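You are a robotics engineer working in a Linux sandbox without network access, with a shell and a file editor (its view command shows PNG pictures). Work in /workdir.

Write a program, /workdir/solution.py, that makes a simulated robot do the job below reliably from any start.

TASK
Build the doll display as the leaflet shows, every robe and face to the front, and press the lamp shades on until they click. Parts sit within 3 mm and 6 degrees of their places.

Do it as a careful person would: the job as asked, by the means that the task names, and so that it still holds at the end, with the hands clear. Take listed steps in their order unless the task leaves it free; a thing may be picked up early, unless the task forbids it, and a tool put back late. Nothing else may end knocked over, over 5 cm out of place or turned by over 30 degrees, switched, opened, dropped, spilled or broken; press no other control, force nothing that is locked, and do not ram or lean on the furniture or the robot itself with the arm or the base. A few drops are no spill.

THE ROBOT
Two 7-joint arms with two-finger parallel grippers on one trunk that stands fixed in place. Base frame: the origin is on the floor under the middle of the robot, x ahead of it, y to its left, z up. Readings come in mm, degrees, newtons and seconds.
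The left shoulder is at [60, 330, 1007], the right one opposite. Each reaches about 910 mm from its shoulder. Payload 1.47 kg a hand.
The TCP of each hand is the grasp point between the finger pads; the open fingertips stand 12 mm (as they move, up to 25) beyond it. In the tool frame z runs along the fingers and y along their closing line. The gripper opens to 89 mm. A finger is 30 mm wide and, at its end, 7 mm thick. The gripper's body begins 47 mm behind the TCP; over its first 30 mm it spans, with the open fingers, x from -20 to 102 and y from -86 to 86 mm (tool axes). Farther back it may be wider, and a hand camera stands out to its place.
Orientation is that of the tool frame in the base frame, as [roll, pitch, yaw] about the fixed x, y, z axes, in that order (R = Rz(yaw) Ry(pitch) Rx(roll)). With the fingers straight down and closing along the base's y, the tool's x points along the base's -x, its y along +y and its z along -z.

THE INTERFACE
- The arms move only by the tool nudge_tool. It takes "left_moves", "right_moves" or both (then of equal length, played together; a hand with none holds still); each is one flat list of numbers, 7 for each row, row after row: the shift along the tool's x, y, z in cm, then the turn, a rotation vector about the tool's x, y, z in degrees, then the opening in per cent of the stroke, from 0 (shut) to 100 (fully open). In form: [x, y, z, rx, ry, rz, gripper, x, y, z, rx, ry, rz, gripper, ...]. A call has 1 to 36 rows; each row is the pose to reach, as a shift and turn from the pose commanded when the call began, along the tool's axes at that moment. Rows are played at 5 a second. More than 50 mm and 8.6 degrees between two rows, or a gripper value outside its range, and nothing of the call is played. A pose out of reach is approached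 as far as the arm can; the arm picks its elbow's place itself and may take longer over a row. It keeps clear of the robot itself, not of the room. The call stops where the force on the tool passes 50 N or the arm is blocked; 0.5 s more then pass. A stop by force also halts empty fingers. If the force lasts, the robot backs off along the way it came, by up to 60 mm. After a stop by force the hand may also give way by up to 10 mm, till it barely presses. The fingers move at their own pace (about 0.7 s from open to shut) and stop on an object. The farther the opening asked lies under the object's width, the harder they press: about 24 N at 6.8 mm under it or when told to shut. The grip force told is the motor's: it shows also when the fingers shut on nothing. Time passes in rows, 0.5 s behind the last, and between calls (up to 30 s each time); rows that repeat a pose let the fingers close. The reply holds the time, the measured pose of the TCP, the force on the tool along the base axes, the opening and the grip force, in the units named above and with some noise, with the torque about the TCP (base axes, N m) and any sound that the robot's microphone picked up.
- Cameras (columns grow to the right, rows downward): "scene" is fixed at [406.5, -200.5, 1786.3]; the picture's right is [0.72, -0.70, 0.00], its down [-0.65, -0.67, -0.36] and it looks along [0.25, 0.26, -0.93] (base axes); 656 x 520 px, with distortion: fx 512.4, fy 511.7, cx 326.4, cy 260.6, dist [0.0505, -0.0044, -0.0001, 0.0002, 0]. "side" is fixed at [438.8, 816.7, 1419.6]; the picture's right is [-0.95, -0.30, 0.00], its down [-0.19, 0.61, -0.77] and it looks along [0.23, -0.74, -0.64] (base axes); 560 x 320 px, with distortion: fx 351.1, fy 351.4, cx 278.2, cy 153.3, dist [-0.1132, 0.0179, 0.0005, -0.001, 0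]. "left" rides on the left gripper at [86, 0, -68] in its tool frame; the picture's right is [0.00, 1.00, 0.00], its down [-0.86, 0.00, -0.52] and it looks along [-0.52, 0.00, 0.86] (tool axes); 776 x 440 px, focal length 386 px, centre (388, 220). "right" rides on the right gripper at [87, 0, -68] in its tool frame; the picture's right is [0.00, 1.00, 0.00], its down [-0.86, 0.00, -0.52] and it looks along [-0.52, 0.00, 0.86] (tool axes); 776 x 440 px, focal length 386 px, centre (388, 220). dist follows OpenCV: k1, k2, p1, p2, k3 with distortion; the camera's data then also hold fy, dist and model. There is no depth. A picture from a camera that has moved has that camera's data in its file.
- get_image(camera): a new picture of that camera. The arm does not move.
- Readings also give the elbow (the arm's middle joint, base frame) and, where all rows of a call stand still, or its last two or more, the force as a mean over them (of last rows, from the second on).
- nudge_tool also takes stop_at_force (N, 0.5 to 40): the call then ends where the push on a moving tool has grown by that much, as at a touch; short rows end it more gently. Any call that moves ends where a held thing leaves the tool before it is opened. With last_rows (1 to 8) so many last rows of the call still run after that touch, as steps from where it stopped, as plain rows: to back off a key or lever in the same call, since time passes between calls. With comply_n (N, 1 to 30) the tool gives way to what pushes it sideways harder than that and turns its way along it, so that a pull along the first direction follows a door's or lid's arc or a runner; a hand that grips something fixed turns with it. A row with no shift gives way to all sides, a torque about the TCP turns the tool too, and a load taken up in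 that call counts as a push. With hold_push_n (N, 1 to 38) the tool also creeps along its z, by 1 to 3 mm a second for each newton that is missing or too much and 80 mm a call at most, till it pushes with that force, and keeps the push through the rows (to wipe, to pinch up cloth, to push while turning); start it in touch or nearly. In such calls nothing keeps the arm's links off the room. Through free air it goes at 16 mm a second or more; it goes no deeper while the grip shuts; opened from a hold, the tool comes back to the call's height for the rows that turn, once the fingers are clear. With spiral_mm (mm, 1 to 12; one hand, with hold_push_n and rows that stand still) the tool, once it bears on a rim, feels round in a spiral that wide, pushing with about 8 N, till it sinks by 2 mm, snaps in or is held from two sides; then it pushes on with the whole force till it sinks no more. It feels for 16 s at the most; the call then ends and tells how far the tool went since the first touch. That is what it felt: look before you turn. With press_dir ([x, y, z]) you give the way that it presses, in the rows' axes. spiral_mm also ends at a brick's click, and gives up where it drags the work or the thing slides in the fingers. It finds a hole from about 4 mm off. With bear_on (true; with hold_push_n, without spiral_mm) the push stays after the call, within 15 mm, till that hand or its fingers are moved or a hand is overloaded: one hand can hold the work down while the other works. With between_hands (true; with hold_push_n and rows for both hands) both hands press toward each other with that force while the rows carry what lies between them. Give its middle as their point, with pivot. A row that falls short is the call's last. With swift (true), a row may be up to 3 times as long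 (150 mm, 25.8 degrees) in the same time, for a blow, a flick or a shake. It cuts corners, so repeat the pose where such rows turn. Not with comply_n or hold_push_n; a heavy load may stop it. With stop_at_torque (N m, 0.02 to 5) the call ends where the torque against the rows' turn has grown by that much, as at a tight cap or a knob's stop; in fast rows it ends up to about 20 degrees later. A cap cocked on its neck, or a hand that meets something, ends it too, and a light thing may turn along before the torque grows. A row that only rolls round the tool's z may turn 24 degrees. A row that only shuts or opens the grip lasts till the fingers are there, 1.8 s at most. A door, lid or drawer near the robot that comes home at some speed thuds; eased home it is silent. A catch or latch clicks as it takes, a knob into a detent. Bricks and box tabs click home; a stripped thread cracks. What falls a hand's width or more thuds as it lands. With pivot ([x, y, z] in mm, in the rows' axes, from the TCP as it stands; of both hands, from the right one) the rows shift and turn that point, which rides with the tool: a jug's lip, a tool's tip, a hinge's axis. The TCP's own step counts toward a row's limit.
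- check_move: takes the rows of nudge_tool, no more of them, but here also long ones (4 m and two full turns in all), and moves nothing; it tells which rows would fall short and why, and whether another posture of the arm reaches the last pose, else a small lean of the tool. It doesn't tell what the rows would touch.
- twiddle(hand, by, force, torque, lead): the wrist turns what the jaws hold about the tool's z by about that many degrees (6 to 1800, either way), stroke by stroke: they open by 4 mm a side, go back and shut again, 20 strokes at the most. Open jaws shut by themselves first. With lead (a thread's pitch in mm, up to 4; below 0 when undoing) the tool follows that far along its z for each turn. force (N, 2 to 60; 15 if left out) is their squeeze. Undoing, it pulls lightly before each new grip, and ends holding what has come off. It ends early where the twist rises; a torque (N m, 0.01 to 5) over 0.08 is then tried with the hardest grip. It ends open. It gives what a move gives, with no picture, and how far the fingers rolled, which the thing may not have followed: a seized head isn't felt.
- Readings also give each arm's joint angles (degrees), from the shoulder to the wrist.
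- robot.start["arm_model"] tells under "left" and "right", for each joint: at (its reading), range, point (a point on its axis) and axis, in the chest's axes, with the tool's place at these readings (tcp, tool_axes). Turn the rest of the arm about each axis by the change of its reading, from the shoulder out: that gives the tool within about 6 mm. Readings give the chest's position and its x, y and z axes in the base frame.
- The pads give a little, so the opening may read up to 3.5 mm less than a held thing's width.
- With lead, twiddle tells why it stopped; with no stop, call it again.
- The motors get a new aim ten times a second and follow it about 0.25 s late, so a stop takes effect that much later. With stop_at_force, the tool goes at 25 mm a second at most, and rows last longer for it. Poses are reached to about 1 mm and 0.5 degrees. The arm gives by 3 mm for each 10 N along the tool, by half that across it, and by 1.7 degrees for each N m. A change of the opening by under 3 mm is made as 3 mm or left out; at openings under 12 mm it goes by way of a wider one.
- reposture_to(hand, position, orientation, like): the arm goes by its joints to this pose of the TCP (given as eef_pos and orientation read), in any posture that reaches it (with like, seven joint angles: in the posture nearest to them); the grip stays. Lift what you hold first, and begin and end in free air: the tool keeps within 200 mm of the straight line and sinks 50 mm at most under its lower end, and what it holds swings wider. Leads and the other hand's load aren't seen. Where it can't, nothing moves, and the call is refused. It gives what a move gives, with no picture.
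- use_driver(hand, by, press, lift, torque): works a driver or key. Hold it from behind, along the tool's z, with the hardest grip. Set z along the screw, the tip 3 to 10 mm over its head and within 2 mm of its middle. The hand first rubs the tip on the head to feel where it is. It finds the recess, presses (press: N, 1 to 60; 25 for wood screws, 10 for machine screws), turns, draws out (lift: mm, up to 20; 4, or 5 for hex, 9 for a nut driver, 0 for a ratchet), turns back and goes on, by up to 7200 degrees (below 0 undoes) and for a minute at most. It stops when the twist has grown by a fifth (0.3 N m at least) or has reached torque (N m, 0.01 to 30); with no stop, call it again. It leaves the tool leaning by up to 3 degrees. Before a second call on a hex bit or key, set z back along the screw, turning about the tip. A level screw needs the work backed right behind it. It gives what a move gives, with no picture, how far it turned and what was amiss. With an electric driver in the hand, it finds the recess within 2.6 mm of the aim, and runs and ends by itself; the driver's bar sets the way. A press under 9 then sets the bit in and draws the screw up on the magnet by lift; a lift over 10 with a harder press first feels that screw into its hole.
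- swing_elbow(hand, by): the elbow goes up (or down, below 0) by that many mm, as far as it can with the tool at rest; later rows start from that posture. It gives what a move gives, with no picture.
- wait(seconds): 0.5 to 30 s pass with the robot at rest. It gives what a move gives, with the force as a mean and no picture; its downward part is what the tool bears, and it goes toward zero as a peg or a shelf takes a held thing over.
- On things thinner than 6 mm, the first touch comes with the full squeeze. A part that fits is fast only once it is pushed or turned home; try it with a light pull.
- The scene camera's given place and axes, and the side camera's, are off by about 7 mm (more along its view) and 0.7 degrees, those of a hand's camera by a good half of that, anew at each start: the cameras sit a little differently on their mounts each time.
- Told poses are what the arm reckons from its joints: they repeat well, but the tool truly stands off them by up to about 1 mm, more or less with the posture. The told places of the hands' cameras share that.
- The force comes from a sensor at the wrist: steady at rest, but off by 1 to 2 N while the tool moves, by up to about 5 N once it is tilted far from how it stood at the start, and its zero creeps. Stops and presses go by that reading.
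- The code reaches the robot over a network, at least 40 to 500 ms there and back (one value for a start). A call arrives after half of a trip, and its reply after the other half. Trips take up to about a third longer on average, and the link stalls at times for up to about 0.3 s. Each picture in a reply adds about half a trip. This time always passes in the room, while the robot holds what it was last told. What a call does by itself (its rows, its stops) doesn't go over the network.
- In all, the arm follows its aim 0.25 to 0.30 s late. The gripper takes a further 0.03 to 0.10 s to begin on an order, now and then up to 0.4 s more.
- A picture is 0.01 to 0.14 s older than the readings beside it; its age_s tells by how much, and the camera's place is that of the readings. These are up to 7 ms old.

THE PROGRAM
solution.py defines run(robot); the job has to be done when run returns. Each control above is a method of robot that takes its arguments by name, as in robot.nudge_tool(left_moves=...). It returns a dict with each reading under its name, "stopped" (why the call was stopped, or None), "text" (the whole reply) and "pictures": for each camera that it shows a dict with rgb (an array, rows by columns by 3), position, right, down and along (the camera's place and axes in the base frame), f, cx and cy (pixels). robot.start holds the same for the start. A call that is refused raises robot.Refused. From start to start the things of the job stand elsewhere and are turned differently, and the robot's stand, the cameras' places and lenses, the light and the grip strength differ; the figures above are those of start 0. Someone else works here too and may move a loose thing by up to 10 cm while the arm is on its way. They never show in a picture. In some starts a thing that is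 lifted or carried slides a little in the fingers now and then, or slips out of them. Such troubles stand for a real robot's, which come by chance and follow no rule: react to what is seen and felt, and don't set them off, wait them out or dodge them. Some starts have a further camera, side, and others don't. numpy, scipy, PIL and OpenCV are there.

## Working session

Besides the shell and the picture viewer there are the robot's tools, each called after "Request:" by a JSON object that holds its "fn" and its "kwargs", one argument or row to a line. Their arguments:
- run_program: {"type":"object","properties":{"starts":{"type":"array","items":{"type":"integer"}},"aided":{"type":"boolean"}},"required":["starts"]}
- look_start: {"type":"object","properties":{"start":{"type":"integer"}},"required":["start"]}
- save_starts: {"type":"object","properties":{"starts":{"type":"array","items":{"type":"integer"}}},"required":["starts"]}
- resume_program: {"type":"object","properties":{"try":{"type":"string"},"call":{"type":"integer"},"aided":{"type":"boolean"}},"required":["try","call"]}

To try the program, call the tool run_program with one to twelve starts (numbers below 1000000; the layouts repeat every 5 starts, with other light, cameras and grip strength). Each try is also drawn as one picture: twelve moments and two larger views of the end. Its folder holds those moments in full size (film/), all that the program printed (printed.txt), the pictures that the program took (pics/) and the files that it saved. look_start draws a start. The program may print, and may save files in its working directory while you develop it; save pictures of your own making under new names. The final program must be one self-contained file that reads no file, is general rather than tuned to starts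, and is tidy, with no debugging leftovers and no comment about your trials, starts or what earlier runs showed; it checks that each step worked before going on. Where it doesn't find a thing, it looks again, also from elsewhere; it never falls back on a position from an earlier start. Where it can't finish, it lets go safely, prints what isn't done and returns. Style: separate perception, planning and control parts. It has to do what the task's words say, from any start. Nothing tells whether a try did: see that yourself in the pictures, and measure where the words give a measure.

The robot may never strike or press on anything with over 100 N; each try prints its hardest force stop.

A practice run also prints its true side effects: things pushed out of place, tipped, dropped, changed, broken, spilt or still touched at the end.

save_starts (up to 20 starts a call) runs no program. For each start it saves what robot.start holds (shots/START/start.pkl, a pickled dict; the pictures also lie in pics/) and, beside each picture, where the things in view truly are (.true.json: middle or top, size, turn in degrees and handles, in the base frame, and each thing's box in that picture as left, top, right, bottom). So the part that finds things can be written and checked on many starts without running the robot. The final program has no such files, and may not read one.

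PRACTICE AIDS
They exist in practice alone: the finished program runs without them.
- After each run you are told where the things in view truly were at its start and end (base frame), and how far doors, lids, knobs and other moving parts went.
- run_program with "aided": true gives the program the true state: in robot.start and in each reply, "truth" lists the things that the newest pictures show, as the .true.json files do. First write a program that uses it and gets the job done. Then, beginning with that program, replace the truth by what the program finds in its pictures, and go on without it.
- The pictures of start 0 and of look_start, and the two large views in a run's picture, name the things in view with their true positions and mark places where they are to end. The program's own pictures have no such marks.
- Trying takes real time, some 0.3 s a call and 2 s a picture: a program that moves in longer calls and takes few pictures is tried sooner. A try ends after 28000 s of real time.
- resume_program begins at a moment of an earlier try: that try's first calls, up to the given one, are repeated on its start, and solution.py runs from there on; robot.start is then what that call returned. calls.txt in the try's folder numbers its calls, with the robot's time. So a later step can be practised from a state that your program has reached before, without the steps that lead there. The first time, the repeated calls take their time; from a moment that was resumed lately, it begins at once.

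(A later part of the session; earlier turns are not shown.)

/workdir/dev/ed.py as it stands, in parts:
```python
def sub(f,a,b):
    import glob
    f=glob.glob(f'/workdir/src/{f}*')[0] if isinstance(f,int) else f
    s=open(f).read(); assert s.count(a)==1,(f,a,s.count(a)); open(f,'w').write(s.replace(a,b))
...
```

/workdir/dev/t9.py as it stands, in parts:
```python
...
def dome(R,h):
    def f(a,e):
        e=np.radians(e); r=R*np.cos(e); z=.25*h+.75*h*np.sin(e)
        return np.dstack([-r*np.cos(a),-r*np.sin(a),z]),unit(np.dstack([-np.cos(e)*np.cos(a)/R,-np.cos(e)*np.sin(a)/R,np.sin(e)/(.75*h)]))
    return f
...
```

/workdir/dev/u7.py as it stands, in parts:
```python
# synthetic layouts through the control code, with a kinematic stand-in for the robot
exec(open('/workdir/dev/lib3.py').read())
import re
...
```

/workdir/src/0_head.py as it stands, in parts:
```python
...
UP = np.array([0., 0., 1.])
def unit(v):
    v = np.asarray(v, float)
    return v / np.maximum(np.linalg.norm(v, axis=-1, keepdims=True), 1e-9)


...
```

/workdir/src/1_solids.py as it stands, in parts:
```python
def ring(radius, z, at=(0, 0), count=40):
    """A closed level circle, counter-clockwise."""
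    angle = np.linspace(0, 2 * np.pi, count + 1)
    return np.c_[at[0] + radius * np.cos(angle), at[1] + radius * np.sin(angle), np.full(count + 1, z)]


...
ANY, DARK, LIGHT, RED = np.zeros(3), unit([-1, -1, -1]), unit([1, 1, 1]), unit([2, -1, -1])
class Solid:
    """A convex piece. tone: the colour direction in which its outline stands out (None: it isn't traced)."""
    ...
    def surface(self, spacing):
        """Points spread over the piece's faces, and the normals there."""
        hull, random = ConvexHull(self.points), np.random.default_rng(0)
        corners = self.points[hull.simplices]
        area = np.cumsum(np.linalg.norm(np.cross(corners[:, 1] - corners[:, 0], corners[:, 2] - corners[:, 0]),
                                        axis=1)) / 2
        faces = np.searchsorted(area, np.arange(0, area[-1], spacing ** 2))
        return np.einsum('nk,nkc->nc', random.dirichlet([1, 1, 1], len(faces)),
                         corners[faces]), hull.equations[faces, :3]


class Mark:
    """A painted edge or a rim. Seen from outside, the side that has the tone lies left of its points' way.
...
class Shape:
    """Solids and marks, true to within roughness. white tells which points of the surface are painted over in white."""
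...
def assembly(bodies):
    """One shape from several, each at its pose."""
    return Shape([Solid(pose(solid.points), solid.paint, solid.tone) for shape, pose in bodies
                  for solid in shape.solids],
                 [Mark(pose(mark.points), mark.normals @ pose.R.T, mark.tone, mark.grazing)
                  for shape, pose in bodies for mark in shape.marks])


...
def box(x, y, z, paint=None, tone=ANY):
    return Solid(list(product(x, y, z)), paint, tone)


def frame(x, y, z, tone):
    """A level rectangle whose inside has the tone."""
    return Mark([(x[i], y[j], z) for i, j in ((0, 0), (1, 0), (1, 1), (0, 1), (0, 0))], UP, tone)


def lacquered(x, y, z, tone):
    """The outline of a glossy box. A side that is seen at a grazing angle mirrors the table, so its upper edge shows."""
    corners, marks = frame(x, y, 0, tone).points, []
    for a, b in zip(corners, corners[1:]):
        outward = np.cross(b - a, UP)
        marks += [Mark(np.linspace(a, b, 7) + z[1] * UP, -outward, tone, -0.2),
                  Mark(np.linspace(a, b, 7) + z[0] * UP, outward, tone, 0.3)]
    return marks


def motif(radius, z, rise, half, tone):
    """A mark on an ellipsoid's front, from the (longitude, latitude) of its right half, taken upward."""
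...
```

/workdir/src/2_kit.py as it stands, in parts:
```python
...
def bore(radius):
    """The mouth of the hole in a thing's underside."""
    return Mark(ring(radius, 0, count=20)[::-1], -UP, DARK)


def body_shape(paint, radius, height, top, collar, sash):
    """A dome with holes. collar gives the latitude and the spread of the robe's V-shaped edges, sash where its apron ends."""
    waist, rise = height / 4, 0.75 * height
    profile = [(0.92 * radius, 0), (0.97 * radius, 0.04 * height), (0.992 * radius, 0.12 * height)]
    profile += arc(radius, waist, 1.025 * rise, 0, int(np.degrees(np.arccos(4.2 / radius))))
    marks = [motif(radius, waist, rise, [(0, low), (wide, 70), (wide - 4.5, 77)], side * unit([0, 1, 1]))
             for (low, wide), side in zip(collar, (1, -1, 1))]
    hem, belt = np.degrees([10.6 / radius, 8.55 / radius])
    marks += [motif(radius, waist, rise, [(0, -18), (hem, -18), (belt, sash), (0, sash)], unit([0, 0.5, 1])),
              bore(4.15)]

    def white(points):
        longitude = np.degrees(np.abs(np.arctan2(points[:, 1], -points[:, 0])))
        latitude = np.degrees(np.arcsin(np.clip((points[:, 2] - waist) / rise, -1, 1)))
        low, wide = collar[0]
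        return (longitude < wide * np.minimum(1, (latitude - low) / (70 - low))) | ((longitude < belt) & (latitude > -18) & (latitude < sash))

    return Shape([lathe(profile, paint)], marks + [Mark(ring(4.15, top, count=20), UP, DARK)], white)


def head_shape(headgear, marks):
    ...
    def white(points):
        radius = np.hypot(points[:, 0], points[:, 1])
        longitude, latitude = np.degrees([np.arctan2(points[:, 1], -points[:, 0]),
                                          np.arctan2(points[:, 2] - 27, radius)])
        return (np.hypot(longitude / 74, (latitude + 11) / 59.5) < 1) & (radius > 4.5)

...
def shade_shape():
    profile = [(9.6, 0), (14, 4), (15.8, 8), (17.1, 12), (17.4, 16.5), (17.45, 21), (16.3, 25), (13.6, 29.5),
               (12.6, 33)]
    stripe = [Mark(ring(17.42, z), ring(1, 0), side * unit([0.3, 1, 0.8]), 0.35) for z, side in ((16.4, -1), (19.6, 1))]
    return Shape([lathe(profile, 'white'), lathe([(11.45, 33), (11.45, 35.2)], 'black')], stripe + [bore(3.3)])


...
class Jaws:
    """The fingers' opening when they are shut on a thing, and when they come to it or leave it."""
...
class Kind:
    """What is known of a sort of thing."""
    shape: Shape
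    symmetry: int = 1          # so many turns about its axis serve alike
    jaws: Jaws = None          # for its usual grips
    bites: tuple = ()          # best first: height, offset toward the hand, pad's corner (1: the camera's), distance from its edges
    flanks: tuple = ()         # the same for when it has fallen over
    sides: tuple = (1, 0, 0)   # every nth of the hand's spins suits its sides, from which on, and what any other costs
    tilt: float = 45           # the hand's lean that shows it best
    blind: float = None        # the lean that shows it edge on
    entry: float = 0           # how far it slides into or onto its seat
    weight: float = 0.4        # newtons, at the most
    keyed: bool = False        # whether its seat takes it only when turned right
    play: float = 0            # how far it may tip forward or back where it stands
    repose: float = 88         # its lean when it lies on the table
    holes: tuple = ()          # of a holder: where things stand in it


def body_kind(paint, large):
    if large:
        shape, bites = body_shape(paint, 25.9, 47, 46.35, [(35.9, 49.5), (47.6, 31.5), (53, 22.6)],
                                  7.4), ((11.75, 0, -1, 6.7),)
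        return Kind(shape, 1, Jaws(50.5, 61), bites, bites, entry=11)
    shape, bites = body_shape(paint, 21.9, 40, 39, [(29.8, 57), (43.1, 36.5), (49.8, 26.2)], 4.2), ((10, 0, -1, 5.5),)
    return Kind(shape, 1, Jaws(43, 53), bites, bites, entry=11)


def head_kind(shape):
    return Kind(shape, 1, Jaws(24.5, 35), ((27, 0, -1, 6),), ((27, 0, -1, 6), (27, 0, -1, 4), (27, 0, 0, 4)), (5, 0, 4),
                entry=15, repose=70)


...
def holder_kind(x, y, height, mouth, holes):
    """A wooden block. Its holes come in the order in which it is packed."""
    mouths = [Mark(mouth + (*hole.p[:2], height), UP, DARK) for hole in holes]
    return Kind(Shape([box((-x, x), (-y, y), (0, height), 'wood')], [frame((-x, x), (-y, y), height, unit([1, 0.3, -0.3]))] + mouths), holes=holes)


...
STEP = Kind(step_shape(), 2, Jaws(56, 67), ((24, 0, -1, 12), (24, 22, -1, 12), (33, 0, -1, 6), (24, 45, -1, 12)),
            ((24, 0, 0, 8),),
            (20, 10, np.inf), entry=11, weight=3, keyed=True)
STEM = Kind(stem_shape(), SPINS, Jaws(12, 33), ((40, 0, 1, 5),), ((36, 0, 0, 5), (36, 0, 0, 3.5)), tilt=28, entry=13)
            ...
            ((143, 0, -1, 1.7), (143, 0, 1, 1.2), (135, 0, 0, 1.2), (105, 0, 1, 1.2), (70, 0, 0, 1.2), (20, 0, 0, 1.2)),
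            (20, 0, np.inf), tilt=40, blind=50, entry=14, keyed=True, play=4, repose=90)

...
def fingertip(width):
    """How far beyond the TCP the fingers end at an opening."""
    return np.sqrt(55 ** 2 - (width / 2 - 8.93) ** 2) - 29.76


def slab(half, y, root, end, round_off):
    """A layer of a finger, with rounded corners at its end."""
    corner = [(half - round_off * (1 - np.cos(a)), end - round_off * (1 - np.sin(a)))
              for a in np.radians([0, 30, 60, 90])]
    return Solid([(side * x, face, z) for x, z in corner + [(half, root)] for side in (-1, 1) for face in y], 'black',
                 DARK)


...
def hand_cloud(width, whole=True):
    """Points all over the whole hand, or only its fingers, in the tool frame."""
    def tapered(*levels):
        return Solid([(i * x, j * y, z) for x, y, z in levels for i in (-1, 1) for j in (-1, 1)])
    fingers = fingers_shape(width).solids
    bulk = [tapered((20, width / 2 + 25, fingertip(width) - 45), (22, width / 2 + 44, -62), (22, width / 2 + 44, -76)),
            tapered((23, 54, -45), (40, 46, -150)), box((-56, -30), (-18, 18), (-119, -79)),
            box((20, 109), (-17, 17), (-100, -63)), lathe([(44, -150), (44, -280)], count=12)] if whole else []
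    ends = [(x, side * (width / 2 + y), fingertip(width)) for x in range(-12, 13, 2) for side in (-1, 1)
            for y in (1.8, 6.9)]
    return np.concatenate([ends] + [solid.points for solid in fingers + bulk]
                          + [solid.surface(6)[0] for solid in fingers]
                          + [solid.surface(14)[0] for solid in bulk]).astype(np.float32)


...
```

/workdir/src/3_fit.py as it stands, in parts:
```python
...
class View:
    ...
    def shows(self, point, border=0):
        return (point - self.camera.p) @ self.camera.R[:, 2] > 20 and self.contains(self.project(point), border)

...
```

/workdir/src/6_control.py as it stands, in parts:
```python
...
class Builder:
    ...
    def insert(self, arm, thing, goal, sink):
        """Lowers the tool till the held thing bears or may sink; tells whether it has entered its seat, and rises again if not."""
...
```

```bash
cd /workdir; cp -r src src_wrap; cat > /tmp/t1.py <<'E'
import sys; sys.path.insert(0,'/workdir/dev')
from ed import *
sub(1,'''        area = np.cumsum(np.linalg.norm(np.cross(corners[:, 1] - corners[:, 0], corners[:, 2] - corners[:, 0]),
                                        axis=1)) / 2
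        faces = np.searchsorted(area, np.arange(0, area[-1], spacing ** 2))
        return np.einsum('nk,nkc->nc', random.dirichlet([1, 1, 1], len(faces)),
                         corners[faces]), hull.equations[faces, :3]
''','''        spans = np.cross(corners[:, 1] - corners[:, 0], corners[:, 2] - corners[:, 0])
        area = np.cumsum(np.linalg.norm(spans, axis=1)) / 2
        faces = np.searchsorted(area, np.arange(0, area[-1], spacing ** 2))
        points = np.einsum('nk,nkc->nc', random.dirichlet([1, 1, 1], len(faces)), corners[faces])
        return points, hull.equations[faces, :3]
''')
sub(1,'''    return Shape([Solid(pose(solid.points), solid.paint, solid.tone) for shape, pose in bodies
                  for solid in shape.solids],
''','''    return Shape([Solid(pose(solid.points), solid.paint, solid.tone)
                  for shape, pose in bodies for solid in shape.solids],
''')
sub(1,'The outline of a glossy box. A side that is seen at a grazing angle mirrors the table, so its upper edge shows.','The outline of a glossy box. At a grazing angle a side mirrors the table, so its upper edge shows.')
sub(2,"A dome with holes. collar gives the latitude and the spread of the robe's V-shaped edges, sash where its apron ends.","A robed dome. collar gives the latitude and spread of its V-shaped edges, sash where its apron ends.")
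sub(2,'''    marks += [motif(radius, waist, rise, [(0, -18), (hem, -18), (belt, sash), (0, sash)], unit([0, 0.5, 1])),
              bore(4.15)]
''','''    marks += [motif(radius, waist, rise, [(0, -18), (hem, -18), (belt, sash), (0, sash)], unit([0, 0.5, 1]))]
''')
sub(2,"marks + [Mark(ring(4.15, top, count=20), UP, DARK)], white)","marks + [bore(4.15), Mark(ring(4.15, top, count=20), UP, DARK)], white)")
sub(2,'''        return (longitude < wide * np.minimum(1, (latitude - low) / (70 - low))) | ((longitude < belt) & (latitude > -18) & (latitude < sash))
''','''        apron = (longitude < belt) & (latitude > -18) & (latitude < sash)
        return apron | (longitude < wide * np.minimum(1, (latitude - low) / (70 - low)))
''')
sub(2,'''        longitude, latitude = np.degrees([np.arctan2(points[:, 1], -points[:, 0]),
                                          np.arctan2(points[:, 2] - 27, radius)])
''','''        longitude = np.degrees(np.arctan2(points[:, 1], -points[:, 0]))
        latitude = np.degrees(np.arctan2(points[:, 2] - 27, radius))
''')
sub(2,'''    profile = [(9.6, 0), (14, 4), (15.8, 8), (17.1, 12), (17.4, 16.5), (17.45, 21), (16.3, 25), (13.6, 29.5),
               (12.6, 33)]
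''','''    profile = [(9.6, 0), (14, 4), (15.8, 8), (17.1, 12), (17.4, 16.5),
               (17.45, 21), (16.3, 25), (13.6, 29.5), (12.6, 33)]
''')
sub(2,'''    """What is known of a sort of thing."""
''','''    """What is known of a sort of thing.

    A bite is a way for the pads to hold it: the height, the offset toward the hand, the pads' corner that holds
    (1: the camera's, 0: none), and how far inside their edges.
    """
''')
sub(2,"# best first: height, offset toward the hand, pad's corner (1: the camera's), distance from its edges","# best first")
sub(2,"# the same for when it has fallen over","# the bites for when it has fallen over")
sub(2,'''        shape, bites = body_shape(paint, 25.9, 47, 46.35, [(35.9, 49.5), (47.6, 31.5), (53, 22.6)],
                                  7.4), ((11.75, 0, -1, 6.7),)
        return Kind(shape, 1, Jaws(50.5, 61), bites, bites, entry=11)
    shape, bites = body_shape(paint, 21.9, 40, 39, [(29.8, 57), (43.1, 36.5), (49.8, 26.2)], 4.2), ((10, 0, -1, 5.5),)
    return Kind(shape, 1, Jaws(43, 53), bites, bites, entry=11)
''','''        shape = body_shape(paint, 25.9, 47, 46.35, [(35.9, 49.5), (47.6, 31.5), (53, 22.6)], 7.4)
        jaws, bites = Jaws(50.5, 61), ((11.75, 0, -1, 6.7),)
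    else:
        shape = body_shape(paint, 21.9, 40, 39, [(29.8, 57), (43.1, 36.5), (49.8, 26.2)], 4.2)
        jaws, bites = Jaws(43, 53), ((10, 0, -1, 5.5),)
    return Kind(shape, 1, jaws, bites, bites, entry=11)
''')
sub(2,'''((27, 0, -1, 6), (27, 0, -1, 4), (27, 0, 0, 4)), (5, 0, 4),
                entry=15, repose=70)''','''((27, 0, -1, 6), (27, 0, -1, 4), (27, 0, 0, 4)),
                sides=(5, 0, 4), entry=15, repose=70)''')
sub(2,'''    return Kind(Shape([box((-x, x), (-y, y), (0, height), 'wood')], [frame((-x, x), (-y, y), height, unit([1, 0.3, -0.3]))] + mouths), holes=holes)
''','''    rim = frame((-x, x), (-y, y), height, unit([1, 0.3, -0.3]))
    return Kind(Shape([box((-x, x), (-y, y), (0, height), 'wood')], [rim] + mouths), holes=holes)
''')
sub(2,'''            ((24, 0, 0, 8),),
            (20, 10, np.inf), entry''','''            ((24, 0, 0, 8),), sides=(20, 10, np.inf), entry''')
sub(2,"            (20, 0, np.inf), tilt=40","            sides=(20, 0, np.inf), tilt=40")
sub(2,'''    return Solid([(side * x, face, z) for x, z in corner + [(half, root)] for side in (-1, 1) for face in y], 'black',
                 DARK)
''','''    points = [(side * x, face, z) for x, z in corner + [(half, root)] for side in (-1, 1) for face in y]
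    return Solid(points, 'black', DARK)
''')
sub(2,'''    ends = [(x, side * (width / 2 + y), fingertip(width)) for x in range(-12, 13, 2) for side in (-1, 1)
            for y in (1.8, 6.9)]
''','''    ends = [(x, side * (width / 2 + y), fingertip(width))
            for x in range(-12, 13, 2) for side in (-1, 1) for y in (1.8, 6.9)]
''')
E
python3 /tmp/t1.py; cat src/3_fit.py
```

```text
# ------------------------------------------------------------------------------------------------ perception

# Each paint's looks beside the table's grey: (red - green) and (blue - green) over brightness, and log brightness.
SWATCHES = [('grey', 0, 0, 0), ('grey', 0, 0, -0.35), ('black', 0.05, -0.02, -0.8), ('black', 0.1, -0.08, -1.4),
            ('white', 0.03, -0.01, 0.4), ('white', 0.07, -0.07, 0.15), ('red', 0.68, 0.02, 0), ('red', 0.62, 0, -0.7),
            ('red', 0.42, 0, 0.25), ('pink', 0.38, 0.11, 0.2), ('pink', 0.33, 0.1, -0.25), ('wood', 0.24, -0.22, 0.05),
            ('wood', 0.28, -0.24, -0.55), ('gold', 0.28, -0.44, -0.3), ('gold', 0.2, -0.45, 0.25),
            ('yellow', 0.21, -0.64, 0.1),
            ('blue', -0.15, 0.45, -0.5), ('purple', 0.25, 0.52, -0.3), ('green', -0.42, -0.3, -0.5)]
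PAINTS = sorted({paint for paint, *_ in SWATCHES})
UNSEEN = len(PAINTS)
EXPLAINED = UNSEEN + 1  # added to the number of a paint that a known thing accounts for
NEAR, FAR = (485, 865), (850, 960)  # two strips of the table, by x; the leaflet stands in the far one


def in_workspace(points, strip=NEAR):
    """Whether points lie over a strip of the table."""
    return np.all((points[..., :2] > (strip[0], -560)) & (points[..., :2] < (strip[1], 660)), axis=-1)


def widened(mask):
    return cv2.dilate(mask.astype(np.uint8), np.ones((5, 5), np.uint8)) > 0


class View:
    """A hand camera's picture. The camera's axes are x right, y down and z along; the fingers ride in front of it."""

    def __init__(self, picture, tool, mount, width):
        self.picture, self.tool, self.mount, self.width = picture, tool, mount, width
        self.rgb = np.asarray(picture['rgb'], np.float32)
        self.f, self.centre = picture['f'], np.array([picture['cx'], picture['cy']]) - 0.5
        self.size = np.array(self.rgb.shape[1::-1])
        self.camera, self.riders = tool @ mount, [(fingers_shape(round(width, 1)), tool)]

    def remounted(self, mount):
        return View(self.picture, self.tool, mount, self.width)

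    def shows(self, point, border=0):
        return (point - self.camera.p) @ self.camera.R[:, 2] > 20 and self.contains(self.project(point), border)

    def project(self, points):
        local = (points - self.camera.p) @ self.camera.R
        return self.centre + self.f * local[..., :2] / np.maximum(local[..., 2:], 1.)

    def at_height(self, pixels, z):
        flat = (pixels - self.centre) / self.f
        rays = np.c_[flat, np.ones(len(flat))] @ self.camera.R.T
        return self.camera.p + rays * ((z - self.camera.p[2]) / np.minimum(rays[:, 2], -1e-3))[:, None]

    def contains(self, pixels, border=3):
        return np.all((pixels > border) & (pixels < self.size - 1 - border), axis=-1)

    def sample(self, pixels):
        grid = pixels.astype(np.float32)
        return cv2.remap(self.rgb, grid[..., 0], grid[..., 1], cv2.INTER_LINEAR, borderMode=cv2.BORDER_REPLICATE)

    def layers(self, bodies):
        """The number of the uppermost solid at each pixel, from 1 on, and the solids with their shapes in this order."""
        pieces = sorted(((pose(solid.points), solid, shape) for shape, pose in bodies for solid in shape.solids),
                        key=lambda piece: piece[0][:, 2].max())
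        image = np.zeros(self.rgb.shape[:2], np.uint16)
        for number, (points, _, _) in enumerate(pieces, 1):
            cv2.fillConvexPoly(image, cv2.convexHull(self.project(points).clip(-9999, 9999).astype(np.int32)), number)
        return image, [piece[1:] for piece in pieces]

    @cached_property
    def paints(self):
        """Each pixel's paint, judged against the grey of the table. The wooden floor counts as grey."""
        pixels = np.mgrid[4:self.size[0]:8, 4:self.size[1]:8].reshape(2, -1).T
        colours = self.rgb[pixels[:, 1], pixels[:, 0]]
        plain = (np.ptp(colours, axis=1) < 0.25 * colours.max(1)) & (colours.max(1) > 90)
        table = plain & in_workspace(self.at_height(pixels, TABLE))
        grey = np.median(colours[table], axis=0) if table.sum() > 30 else np.full(3, 140.)
        relative = (cv2.blur(self.rgb, (3, 3)) + 2) / grey.astype(np.float32)
        red, green, blue = cv2.split(relative)
        bright = np.maximum(np.maximum(red, green), blue)
        warm, cool, level = (red - green) / bright, (blue - green) / bright, np.log(bright)
        nearest = np.argmin([(warm - w) ** 2 + (cool - c) ** 2 + 0.1 * (level - l) ** 2 for _, w, c, l in SWATCHES],
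                            axis=0)
        paints = np.array([PAINTS.index(paint) for paint, *_ in SWATCHES], np.uint8)[nearest]
        wood = np.argwhere(paints == PAINTS.index('wood'))
        paints[tuple(wood[~in_workspace(self.at_height(wood[:, ::-1], TABLE))].T)] = PAINTS.index('grey')
        paints[widened(self.layers(self.riders)[0] > 0)] = UNSEEN
        return paints

    def paint_at(self, paints, points):
        pixels = self.project(points)
        inside = self.contains(pixels, 0)
        u, v = np.moveaxis(np.rint(pixels * inside[..., None]).astype(int), -1, 0)
        return np.where(inside, paints[v, u], UNSEEN)

    def explained(self, bodies):
        """The paints, with those marked that the given shapes account for."""
        paints, (layers, pieces) = self.paints.copy(), self.layers(bodies)
        for index, paint in enumerate(PAINTS):
            shows = np.array([False] + [paint == solid.paint or (paint == 'white' and bool(shape.white)) for solid, shape in pieces])
            paints[widened(shows[layers]) & (self.paints == index)] += EXPLAINED
        return paints


def likeness(shape, places, turns, views, images):
    """For each pose, how well the paints in the views agree with the shape's and end at its outline (1 at best)."""
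    points, normals, paints = shape.spots
    credit = np.tile(0.4 * np.isin(np.arange(EXPLAINED + len(PAINTS)), paints), (len(points), 1))
    credit[np.arange(len(points)), paints] = 1
    points, normals = points @ turns.transpose(0, 2, 1) + places[:, None], normals @ turns.transpose(0, 2, 1)
    total = seen = 0
    for view, image in zip(views, images):
        if not view.contains(view.project(places), -100).any():
            continue
        facing = np.einsum('hnc,hc->hn', normals, unit(view.camera.p - points[:, 0]))
        found, around = (view.paint_at(image, points + margin * normals) for margin in (0, min(9, 0.2 * shape.radius)))
        rim, facing = np.abs(facing) < 0.3, np.maximum(facing, 0)
        spill = np.sum(rim * (around == paints), axis=1) / (rim.sum(1) + 1)
        weight = facing * (found != UNSEEN) / facing.sum(1, keepdims=True)
        total = total + np.sum(weight * (credit[np.arange(len(paints)), found] - 0.7 * spill[:, None]), axis=1)
        seen = seen + np.sum(weight * np.where(found == paints + EXPLAINED, 0.15, 1), axis=1)
    return total / np.maximum(seen, 0.6)


def spread(pixels, spacing):
    """Even samples along a polyline, as (segment, share of it); those at its sharp corners are left out."""
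    steps = np.diff(pixels, axis=0)
    lengths = np.linalg.norm(steps, axis=1)
    ends = np.r_[0, np.cumsum(lengths)]
    at = np.arange(spacing / 2, min(ends[-1], 6000), spacing)
    segment, before, after = (np.clip(np.searchsorted(ends, at + d) - 1, 0, len(steps) - 1) for d in (0, -1.5, 1.5))
    smooth = np.sum(unit(steps[before]) * unit(steps[after]), axis=1) > 0.6
    return segment[smooth], ((at - ends[segment]) / np.maximum(lengths[segment], 1e-9))[smooth]


class Outline:
    """The edges of a shape that a view should show: points on the shape, outward normals in the picture, tones."""

    def __init__(self, shape, pose, view, blockers=(), spacing=3.):
        rows, first, eye = [np.zeros((0, 9))], 0, view.camera.p
        everywhere = pose(shape.points)
        for index, piece in enumerate(shape.solids + shape.marks):
            start, first = first, first + len(piece.points)
            points = everywhere[start:first]
            if piece.tone is None or ((points - eye) @ view.camera.R[:, 2]).min() < 10:
                continue
            pixels = view.project(points)
            if isinstance(piece, Solid):
                order = cv2.convexHull(pixels.astype(np.float32), clockwise=True, returnPoints=False)[:, 0]
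                order, facing = np.r_[order, order[0]], np.ones(len(points), bool)
            else:
                order = np.arange(len(points))
                facing = np.sum(piece.normals @ pose.R.T * unit(eye - points), axis=1) > piece.grazing
                if not facing.any():
                    continue
            segment, share = spread(pixels[order], spacing)
            a, b = order[segment], order[segment + 1]
            way = unit(pixels[b] - pixels[a])
            rows.append(np.c_[start + a, start + b, share, -way[:, 1], way[:, 0], np.full(len(a), index),
                              np.tile(piece.tone, (len(a), 1))][facing[a]])
        rows = np.concatenate(rows)
        a, b, share = rows[:, 0].astype(int), rows[:, 1].astype(int), rows[:, 2:3]
        points = shape.points[a] * (1 - share) + shape.points[b] * share
        world = pose(points)
        seen = view.contains(view.project(world))
        seen[seen] &= ~shape.hides(pose, eye, world[seen], -0.8, rows[seen, 5].astype(int))
        for other, other_pose in list(blockers) + [rider for rider in view.riders if rider[0] is not shape]:
            seen[seen] &= ~other.hides(other_pose, eye, world[seen], 0.8)
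        self.view, self.points, self.rows = view, points[seen], rows[seen]
        self.normals, self.tones = rows[seen, 3:5], rows[seen, 6:]
        self.allowance = max(1., shape.roughness * view.f
                             / np.linalg.norm(pose(shape.centre) - eye))  # pixels that an edge may be off

    def across(self, pose):
        """Where the points fall, in pixels along their normals."""
        return np.sum(self.view.project(pose(self.points)) * self.normals, axis=1)

    def edge_strength(self, pose, reach):
        """How strong an edge of the right tone lies at each half pixel along each normal."""
        offsets = np.arange(-reach, reach + 0.01, 0.5)
        lines = self.view.project(pose(self.points))[:, None] + offsets[:, None] * self.normals[:, None]
        sideways = self.normals[:, None, ::-1] * [1, -1]
        colours = sum(self.view.sample(lines + k * sideways) for k in (-1, 0, 1)) / 3
        inward = -2 * gaussian_filter1d(colours, 1.2, axis=1, order=1)
        size = np.linalg.norm(inward, axis=2)
        toned = np.einsum('nsc,nc->ns', inward, self.tones)
        return np.where(self.tones.any(1)[:, None], np.clip(2.5 * toned, 0, size), size)


def nearest_edges(strength, reach, width):
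    """Offset (px) and strength of the most telling edge on each search line."""
    offsets = np.arange(-reach, reach + 0.01, 0.5)
    before, here, after = strength[:, :-2], strength[:, 1:-1], strength[:, 2:]
    merit = np.where((here > before) & (here >= after), here / (here + 12) * np.exp(-(offsets[1:-1] / width) ** 2 / 2),
                     0)
    best = merit.argmax(1)[:, None]
    before, here, after = (np.take_along_axis(v, best, 1)[:, 0] for v in (before, here, after))
    shift = np.clip(0.25 * (before - after) / np.minimum(before - 2 * here + after, -1e-6), -0.25, 0.25)
    return offsets[best[:, 0] + 1] + shift, np.where(merit.max(1) > 0, here, 0)


class Fit:
    """The pose at which a shape's edges lie on those in the views.

    slack is how far the guess may be off, along and about the given axes, with turns about a point of the shape.
    count is the number of edge samples that were met. score is their share, or less if few of them fix one direction.
    """

    def __init__(self, shape, guess, views, slack, blockers=(), axes=np.eye(3), pivot=None):
        self.guess, self.slack, self.axes, self.blockers = guess, np.array(slack, float), axes, blockers
        self.sights = [(shape, view) for view in views]
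        self.pivot = guess(shape.centre if pivot is None else pivot)
        self.state = np.zeros(len(slack))
        for breadth in (1., 0.25):
            self.search(breadth)
        for width in (2., 1.2, 0.7):
            self.refine(width)

    @property
    def pose(self):
        return self.pose_at(self.state)

    def pose_at(self, state):
        move = state * self.slack
        return self.guess.turned(self.axes @ move[3:6], self.pivot).shifted(self.axes @ move[:3])

    def sighted_at(self, state):
        """The pose to be drawn in each view."""
        return [self.pose_at(state)] * len(self.sights)

    def linearise(self, spacing):
        """The outlines with their poses, and how their samples move with the state."""
        steps = np.r_[np.zeros((1, len(self.state))), 1e-3 * np.eye(len(self.state))]
        outlines, slopes = [], [np.zeros((0, len(self.state)))]
        for (shape, view), poses in zip(self.sights, zip(*(self.sighted_at(self.state + step) for step in steps))):
            outline = Outline(shape, poses[0], view, self.blockers, spacing * max(1., shape.radius / 70))
            if len(outline.points):
                places = np.array([outline.across(pose) for pose in poses])
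                outlines.append((outline, poses[0]))
                slopes.append(1e3 * (places[1:] - places[0]).T)
        return outlines, np.concatenate(slopes)

    def search(self, breadth):
        """A random search over the slack that narrows in on the best overlap with strong edges."""
        outlines, slopes = self.linearise(4.5)
        if not outlines:
            return
        extent = breadth * np.percentile(np.linalg.norm(slopes, axis=1), 90)
        reach = int(np.clip(1.5 * extent + 3, 4, 90))
        strength = np.concatenate([outline.edge_strength(pose, reach) for outline, pose in outlines])
        strength = (strength / (strength + 12)).astype(np.float32)
        strength[:, [0, -1]] = 0
        random, lines = np.random.default_rng(0), np.arange(len(strength))
        tries, scatter = np.zeros((1, 6)), 0.7 * breadth
        for count in (1500, 600, 600, 600):
            tries = np.r_[tries, random.choice(tries, count) + scatter * random.normal(size=(count, 6))]
            blur = max(1., 0.25 * extent * scatter / breadth)
            table = gaussian_filter1d(maximum_filter1d(strength, 2 * int(blur) + 1, axis=1), blur, axis=1)
            columns = np.clip(np.rint(2 * (tries @ slopes.T + reach)), 0, 4 * reach).astype(int)
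            merit = table[lines, columns].mean(1) - 0.004 * np.sum((tries + self.state) ** 2, axis=1)
            tries, scatter = tries[np.argsort(-merit)[:20]], 0.35 * scatter
        self.state = self.state + tries[0]

    def refine(self, width):
        """A robust least-squares step onto the edges within about width pixels."""
        self.outlines, slopes = self.linearise(3.)
        self.score = self.count = 0
        if not self.outlines:
            return
        strength = np.concatenate([outline.edge_strength(pose, 6) for outline, pose in self.outlines])
        offsets, strength = nearest_edges(strength, 6, 1.5 * width)
        step = np.zeros(len(self.state))
        for _ in range(5):
            weights = strength ** 2 / (strength ** 2 + 100) / (1 + ((offsets - slopes @ step) / width) ** 2) ** 2
            normal = slopes.T @ (weights[:, None] * slopes) + np.eye(len(step))
            step = np.linalg.solve(normal, slopes.T @ (weights * offsets) - self.state)
        self.state = self.state + step
        self.judge(offsets - slopes @ step, strength, slopes[:, :3] / self.slack[:3])

    def judge(self, misses, strength, shifts):
        """Sets the score. The arm's poses are a little off, so each of many views may be off as a whole."""
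        met, ends = [], np.cumsum([len(outline.points) for outline, _ in self.outlines])[:-1]
        for (outline, _), miss, edge in zip(self.outlines, np.split(misses, ends), np.split(strength > 4, ends)):
            if len(self.sights) > 2:
                normals = outline.normals * (edge / (1 + (miss / 2) ** 2))[:, None]
                drift = np.linalg.solve(normals.T @ outline.normals + 5 * np.eye(2), normals.T @ miss)
                miss = miss - outline.normals @ drift.clip(-1.5, 1.5)
            met.append(edge & (np.abs(miss) < outline.allowance))
        met, floor = np.concatenate(met), 0.01 * np.sum(shifts ** 2) * np.eye(3)
        weakest = eigvalsh(shifts[met].T @ shifts[met] + met.mean() * floor, shifts.T @ shifts + floor)[0]
        self.score, self.count = min(met.mean(), weakest + 0.35), int(met.sum())


def simplest_fit(shape, guess, views, slack, *details):
    """Like Fit, but a thing is taken to have shifted or turned much only where that explains the views better."""
    best, found = -1, None
    for shifted, turned in (0.12, 0.12), (1, 0.12), (0.12, 1), (1, 1), (3.5, 3.5):
        cost = 0.025 * (shifted + turned)
        if 0.97 - cost > best:
            fit = Fit(shape, guess, views, np.repeat([shifted, turned], 3) * slack, *details)
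            if fit.score - cost > best:
                best, found = fit.score - cost, fit
    return found


class MountFit(Fit):
    """A camera's mount, refined on its own fingers and on a thing that it saw from several places."""

    def __init__(self, hand_view, shape, guess, views):
        self.guess, self.pivot, self.axes, self.blockers = guess, guess.p, np.eye(3), ()
        self.slack, self.state = np.array([4, 4, 4, 0.1, 0.1, 1, 2, 2, 2, 0.5, 0.5, 0.5]), np.zeros(12)
        self.sights = [(hand_view.riders[0][0], hand_view)] * 3 + [(shape, view) for view in views]
        for width in (3., 2., 2., 1.2, 0.7, 0.7):
            self.refine(width)
        self.mount = hand_view.camera @ self.error(self.state)

    def error(self, state):
        move = (state * self.slack)[6:]
        return Pose(move[:3], rotation('xyz', *move[3:]))

    def sighted_at(self, state):
        back, poses = self.error(state).inverse(), [Pose()] * 3 + [self.pose_at(state)] * (len(self.sights) - 3)
        return [view.camera @ back @ view.camera.inverse() @ pose for (_, view), pose in zip(self.sights, poses)]


def fingers_view(views):
    """A view in the tool frame in which the background of several pictures is washed out, and the mount that fits it."""
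    picture = dict(views[0].picture, rgb=np.percentile([view.rgb for view in views], 75, axis=0))
    view = View(picture, Pose(), views[0].mount, views[0].width)
    for slack in (7, 2):
        seen = Fit(view.riders[0][0], Pose(), [view], [slack] * 3 + [0.5] * 3, pivot=view.camera.p).pose
        view = view.remounted(seen.inverse() @ view.camera)
    return view


def whiteness(shape, pose, views, blockers):
    """Points all over a shape's main solid, each with the pixels that show it white less those that show the solid's paint."""
    main, pixels = shape.solids[0], 0
    points, normals = main.surface(main.radius / 20)
    points, normals = pose(points), normals @ pose.R.T
    for view in views:
        rays, found = view.camera.p - points, view.paint_at(view.paints, points)
        facing = np.sum(normals * unit(rays), axis=1)
        shown = (facing > 0.2) & ~shape.hides(pose, view.camera.p, points, -0.4, np.zeros(len(points), int))
        for other, other_pose in blockers:
            shown[shown] &= ~other.hides(other_pose, view.camera.p, points[shown])
        sign = 1 * np.isin(found, [PAINTS.index('white'), PAINTS.index('grey')]) - (found == PAINTS.index(main.paint))
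        pixels = pixels + sign * shown * facing * (main.radius / 20 * view.f) ** 2 / np.sum(rays ** 2, axis=1)
    return points, pixels


def best_spin(shape, pose, views, blockers):
    """The pose turned about its own axis so that the shape's edges and white patches agree best with the views."""
    points, pixels = whiteness(shape, pose, views, blockers) if shape.white else (None, None)

    def merit(turned):
        outlines = [Outline(shape, turned, view, blockers, 2.) for view in views]
        strength = np.concatenate([[]]
                                  + [o.edge_strength(turned, 2)[:, 2:-2].max(1) for o in outlines if len(o.points)])
        patches = pixels @ shape.white(turned.inverse()(points)) if shape.white else 0
        return np.sum(strength / (strength + 15) - 0.4) + patches / 30
    best = max((pose @ Pose.upright((0, 0, 0), spin) for spin in range(0, 360, 8)), key=merit)
    return best if merit(best) > merit(pose) + 8 else pose


class Terrain:
    """How high the things stand, as maps that leave more and more room round them."""
    CELL, CORNER, SIZE = 1.5, np.array([330, -720]), np.array([440, 980])
    MARGINS = (0, 1, 2, 4, 8)  # cells

    def __init__(self, bodies):
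        heights = np.full(self.SIZE, TABLE, np.float32)
        for shape, pose in bodies:
            for solid in shape.solids:
                patch = tuple(slice(along.min() - 1, along.max() + 2) for along in self.cells(pose(solid.points)))
                x, y = np.mgrid[patch] * self.CELL + self.CORNER[:, None, None]
                enter, leave = solid.crossing(pose.inverse()(np.dstack([x, y, 0 * x])), pose.R[2], 0.75)
                heights[patch] = np.maximum(heights[patch], np.where(enter < leave, leave - 0.75, 0))
        self.maps = [cv2.dilate(heights, cv2.getStructuringElement(cv2.MORPH_ELLIPSE, (2 * m + 1,) * 2))
                     for m in self.MARGINS]

    def cells(self, points):
        cells = np.clip(np.rint((points[..., :2] - self.CORNER) / self.CELL).astype(np.int32), 1, self.SIZE - 2)
        return cells[..., 0], cells[..., 1]

    def height(self, points):
        return self.maps[0][self.cells(points)]

    def room(self, clouds):
        """How many of the margins each cloud of points keeps. Its lowest points may come close to what is under them."""
        cells, z = self.cells(clouds), clouds[..., 2]
        allowance = 0.3 + 0.4 * (z - z.min(-1, keepdims=True))
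        return sum(np.all(z - np.minimum(allowance, 0.3 + margin * self.CELL) > heights[cells], axis=-1)
                   for margin, heights in zip(self.MARGINS, self.maps))

    def lift(self, clouds):
        """How far each cloud of points has to rise to be well clear."""
        return np.max(self.maps[-1][self.cells(clouds)] + 12 - clouds[..., 2], axis=-1)

    def admits(self, cloud):
        return self.lift(cloud) < 6


def nearness(places, point):
    """From 1 at a point down to 0 far from it; 1 everywhere without a point."""
    return 1 if point is None else 1 / (1 + np.sum((places[:, :2] - point[:2]) ** 2, axis=1) / 100 ** 2)


def seeds(shape, views, images, ground, strip, lying, missed, random):
    """Tries that put a spot of the shape where the views agree on its paint, more of them near where it was missed.

    A try is x and y of the middle, heading, lean and spin.
    """
    points, _, paints = shape.spots
    cells = np.mgrid[strip[0] + 3:strip[1]:4, -556:660:4].reshape(2, -1).T
    places = np.c_[cells, ground.height(cells) + (10 if lying else shape.centre[2])]
    found = np.array([view.paint_at(image, places) for view, image in zip(views, images)])
    tries = []
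    for paint in np.unique(paints):
        votes = nearness(cells, missed) * (np.sum(found == paint, axis=0)
                                           / (np.sum(found != UNSEEN, axis=0) + 0.5)) ** 3 + 1e-12
        count = int(300 + 2000 * np.mean(paints == paint))
        angles = random.uniform(0, 360, (count, 3)) * [1, 0.5 * lying, lying]
        spots = np.einsum('nij,nj->ni', rotation('ZYZ', *angles.T),
                          random.choice(points[paints == paint], count) - shape.centre)
        tries.append(np.c_[random.choice(cells, count, p=votes / votes.sum()) - 0.7 * spots[:, :2], angles])
    return np.concatenate(tries)


def leaders(order, places, axes, radius, count):
    """The best few tries of each of several groups that differ in place or axis; no place has more than five of the groups."""
    groups = []
    while len(order) and len(groups) < count:
        here = np.linalg.norm(places - places[order[0]], axis=1) < radius
        alike = here[order] & (axes[order] @ axes[order[0]] > 0.75)
        groups.append(order[alike][:6])
        order = order[~(here[order] if sum(here[group[0]] for group in groups) >= 5 else alike)]
    return groups


def propose(shape, views, known, ground, strip, lying, missed):
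    """Likely poses of a shape that rests on the ground, upright or lying in any way; best first."""
    random, images = np.random.default_rng(0), [view.explained(known) for view in views]
    tries = seeds(shape, views, images, ground, strip, lying, missed, random)
    scatter = np.array([0.4 * shape.radius] * 2 + [40, 25 * lying, 60 * lying])
    corners, count = shape.points[ConvexHull(shape.points).vertices], 12 if lying else 3
    corners = corners[::1 + len(corners) // 100] - shape.centre
    for _ in range(6):
        turns = rotation('ZYZ', *tries[:, 2:].T)
        hulls = corners @ turns.transpose(0, 2, 1)
        heights = np.max(ground.height(hulls[..., :2] + tries[:, None, :2]) - hulls[..., 2], axis=1)
        places = np.c_[tries[:, :2], heights] - turns @ shape.centre
        merit = likeness(shape, places, turns, views, images) * in_workspace(tries, strip)
        merit *= 0.7 + 0.3 * nearness(tries, missed)
        groups = leaders(np.argsort(-merit), tries[:, :2], turns[:, :, 2], min(shape.radius, 30), count + 2)
        best = [(merit[group[0]], Pose(places[group[0]], turns[group[0]])) for group in groups]
        tries = tries[np.concatenate(groups)]
        tries = np.r_[tries, random.choice(tries, 200 * count) + scatter * random.normal(size=(200 * count, 5))]
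        scatter = 0.55 * scatter
    return [pose for merit, pose in best[:count] if merit > 0.2]
```

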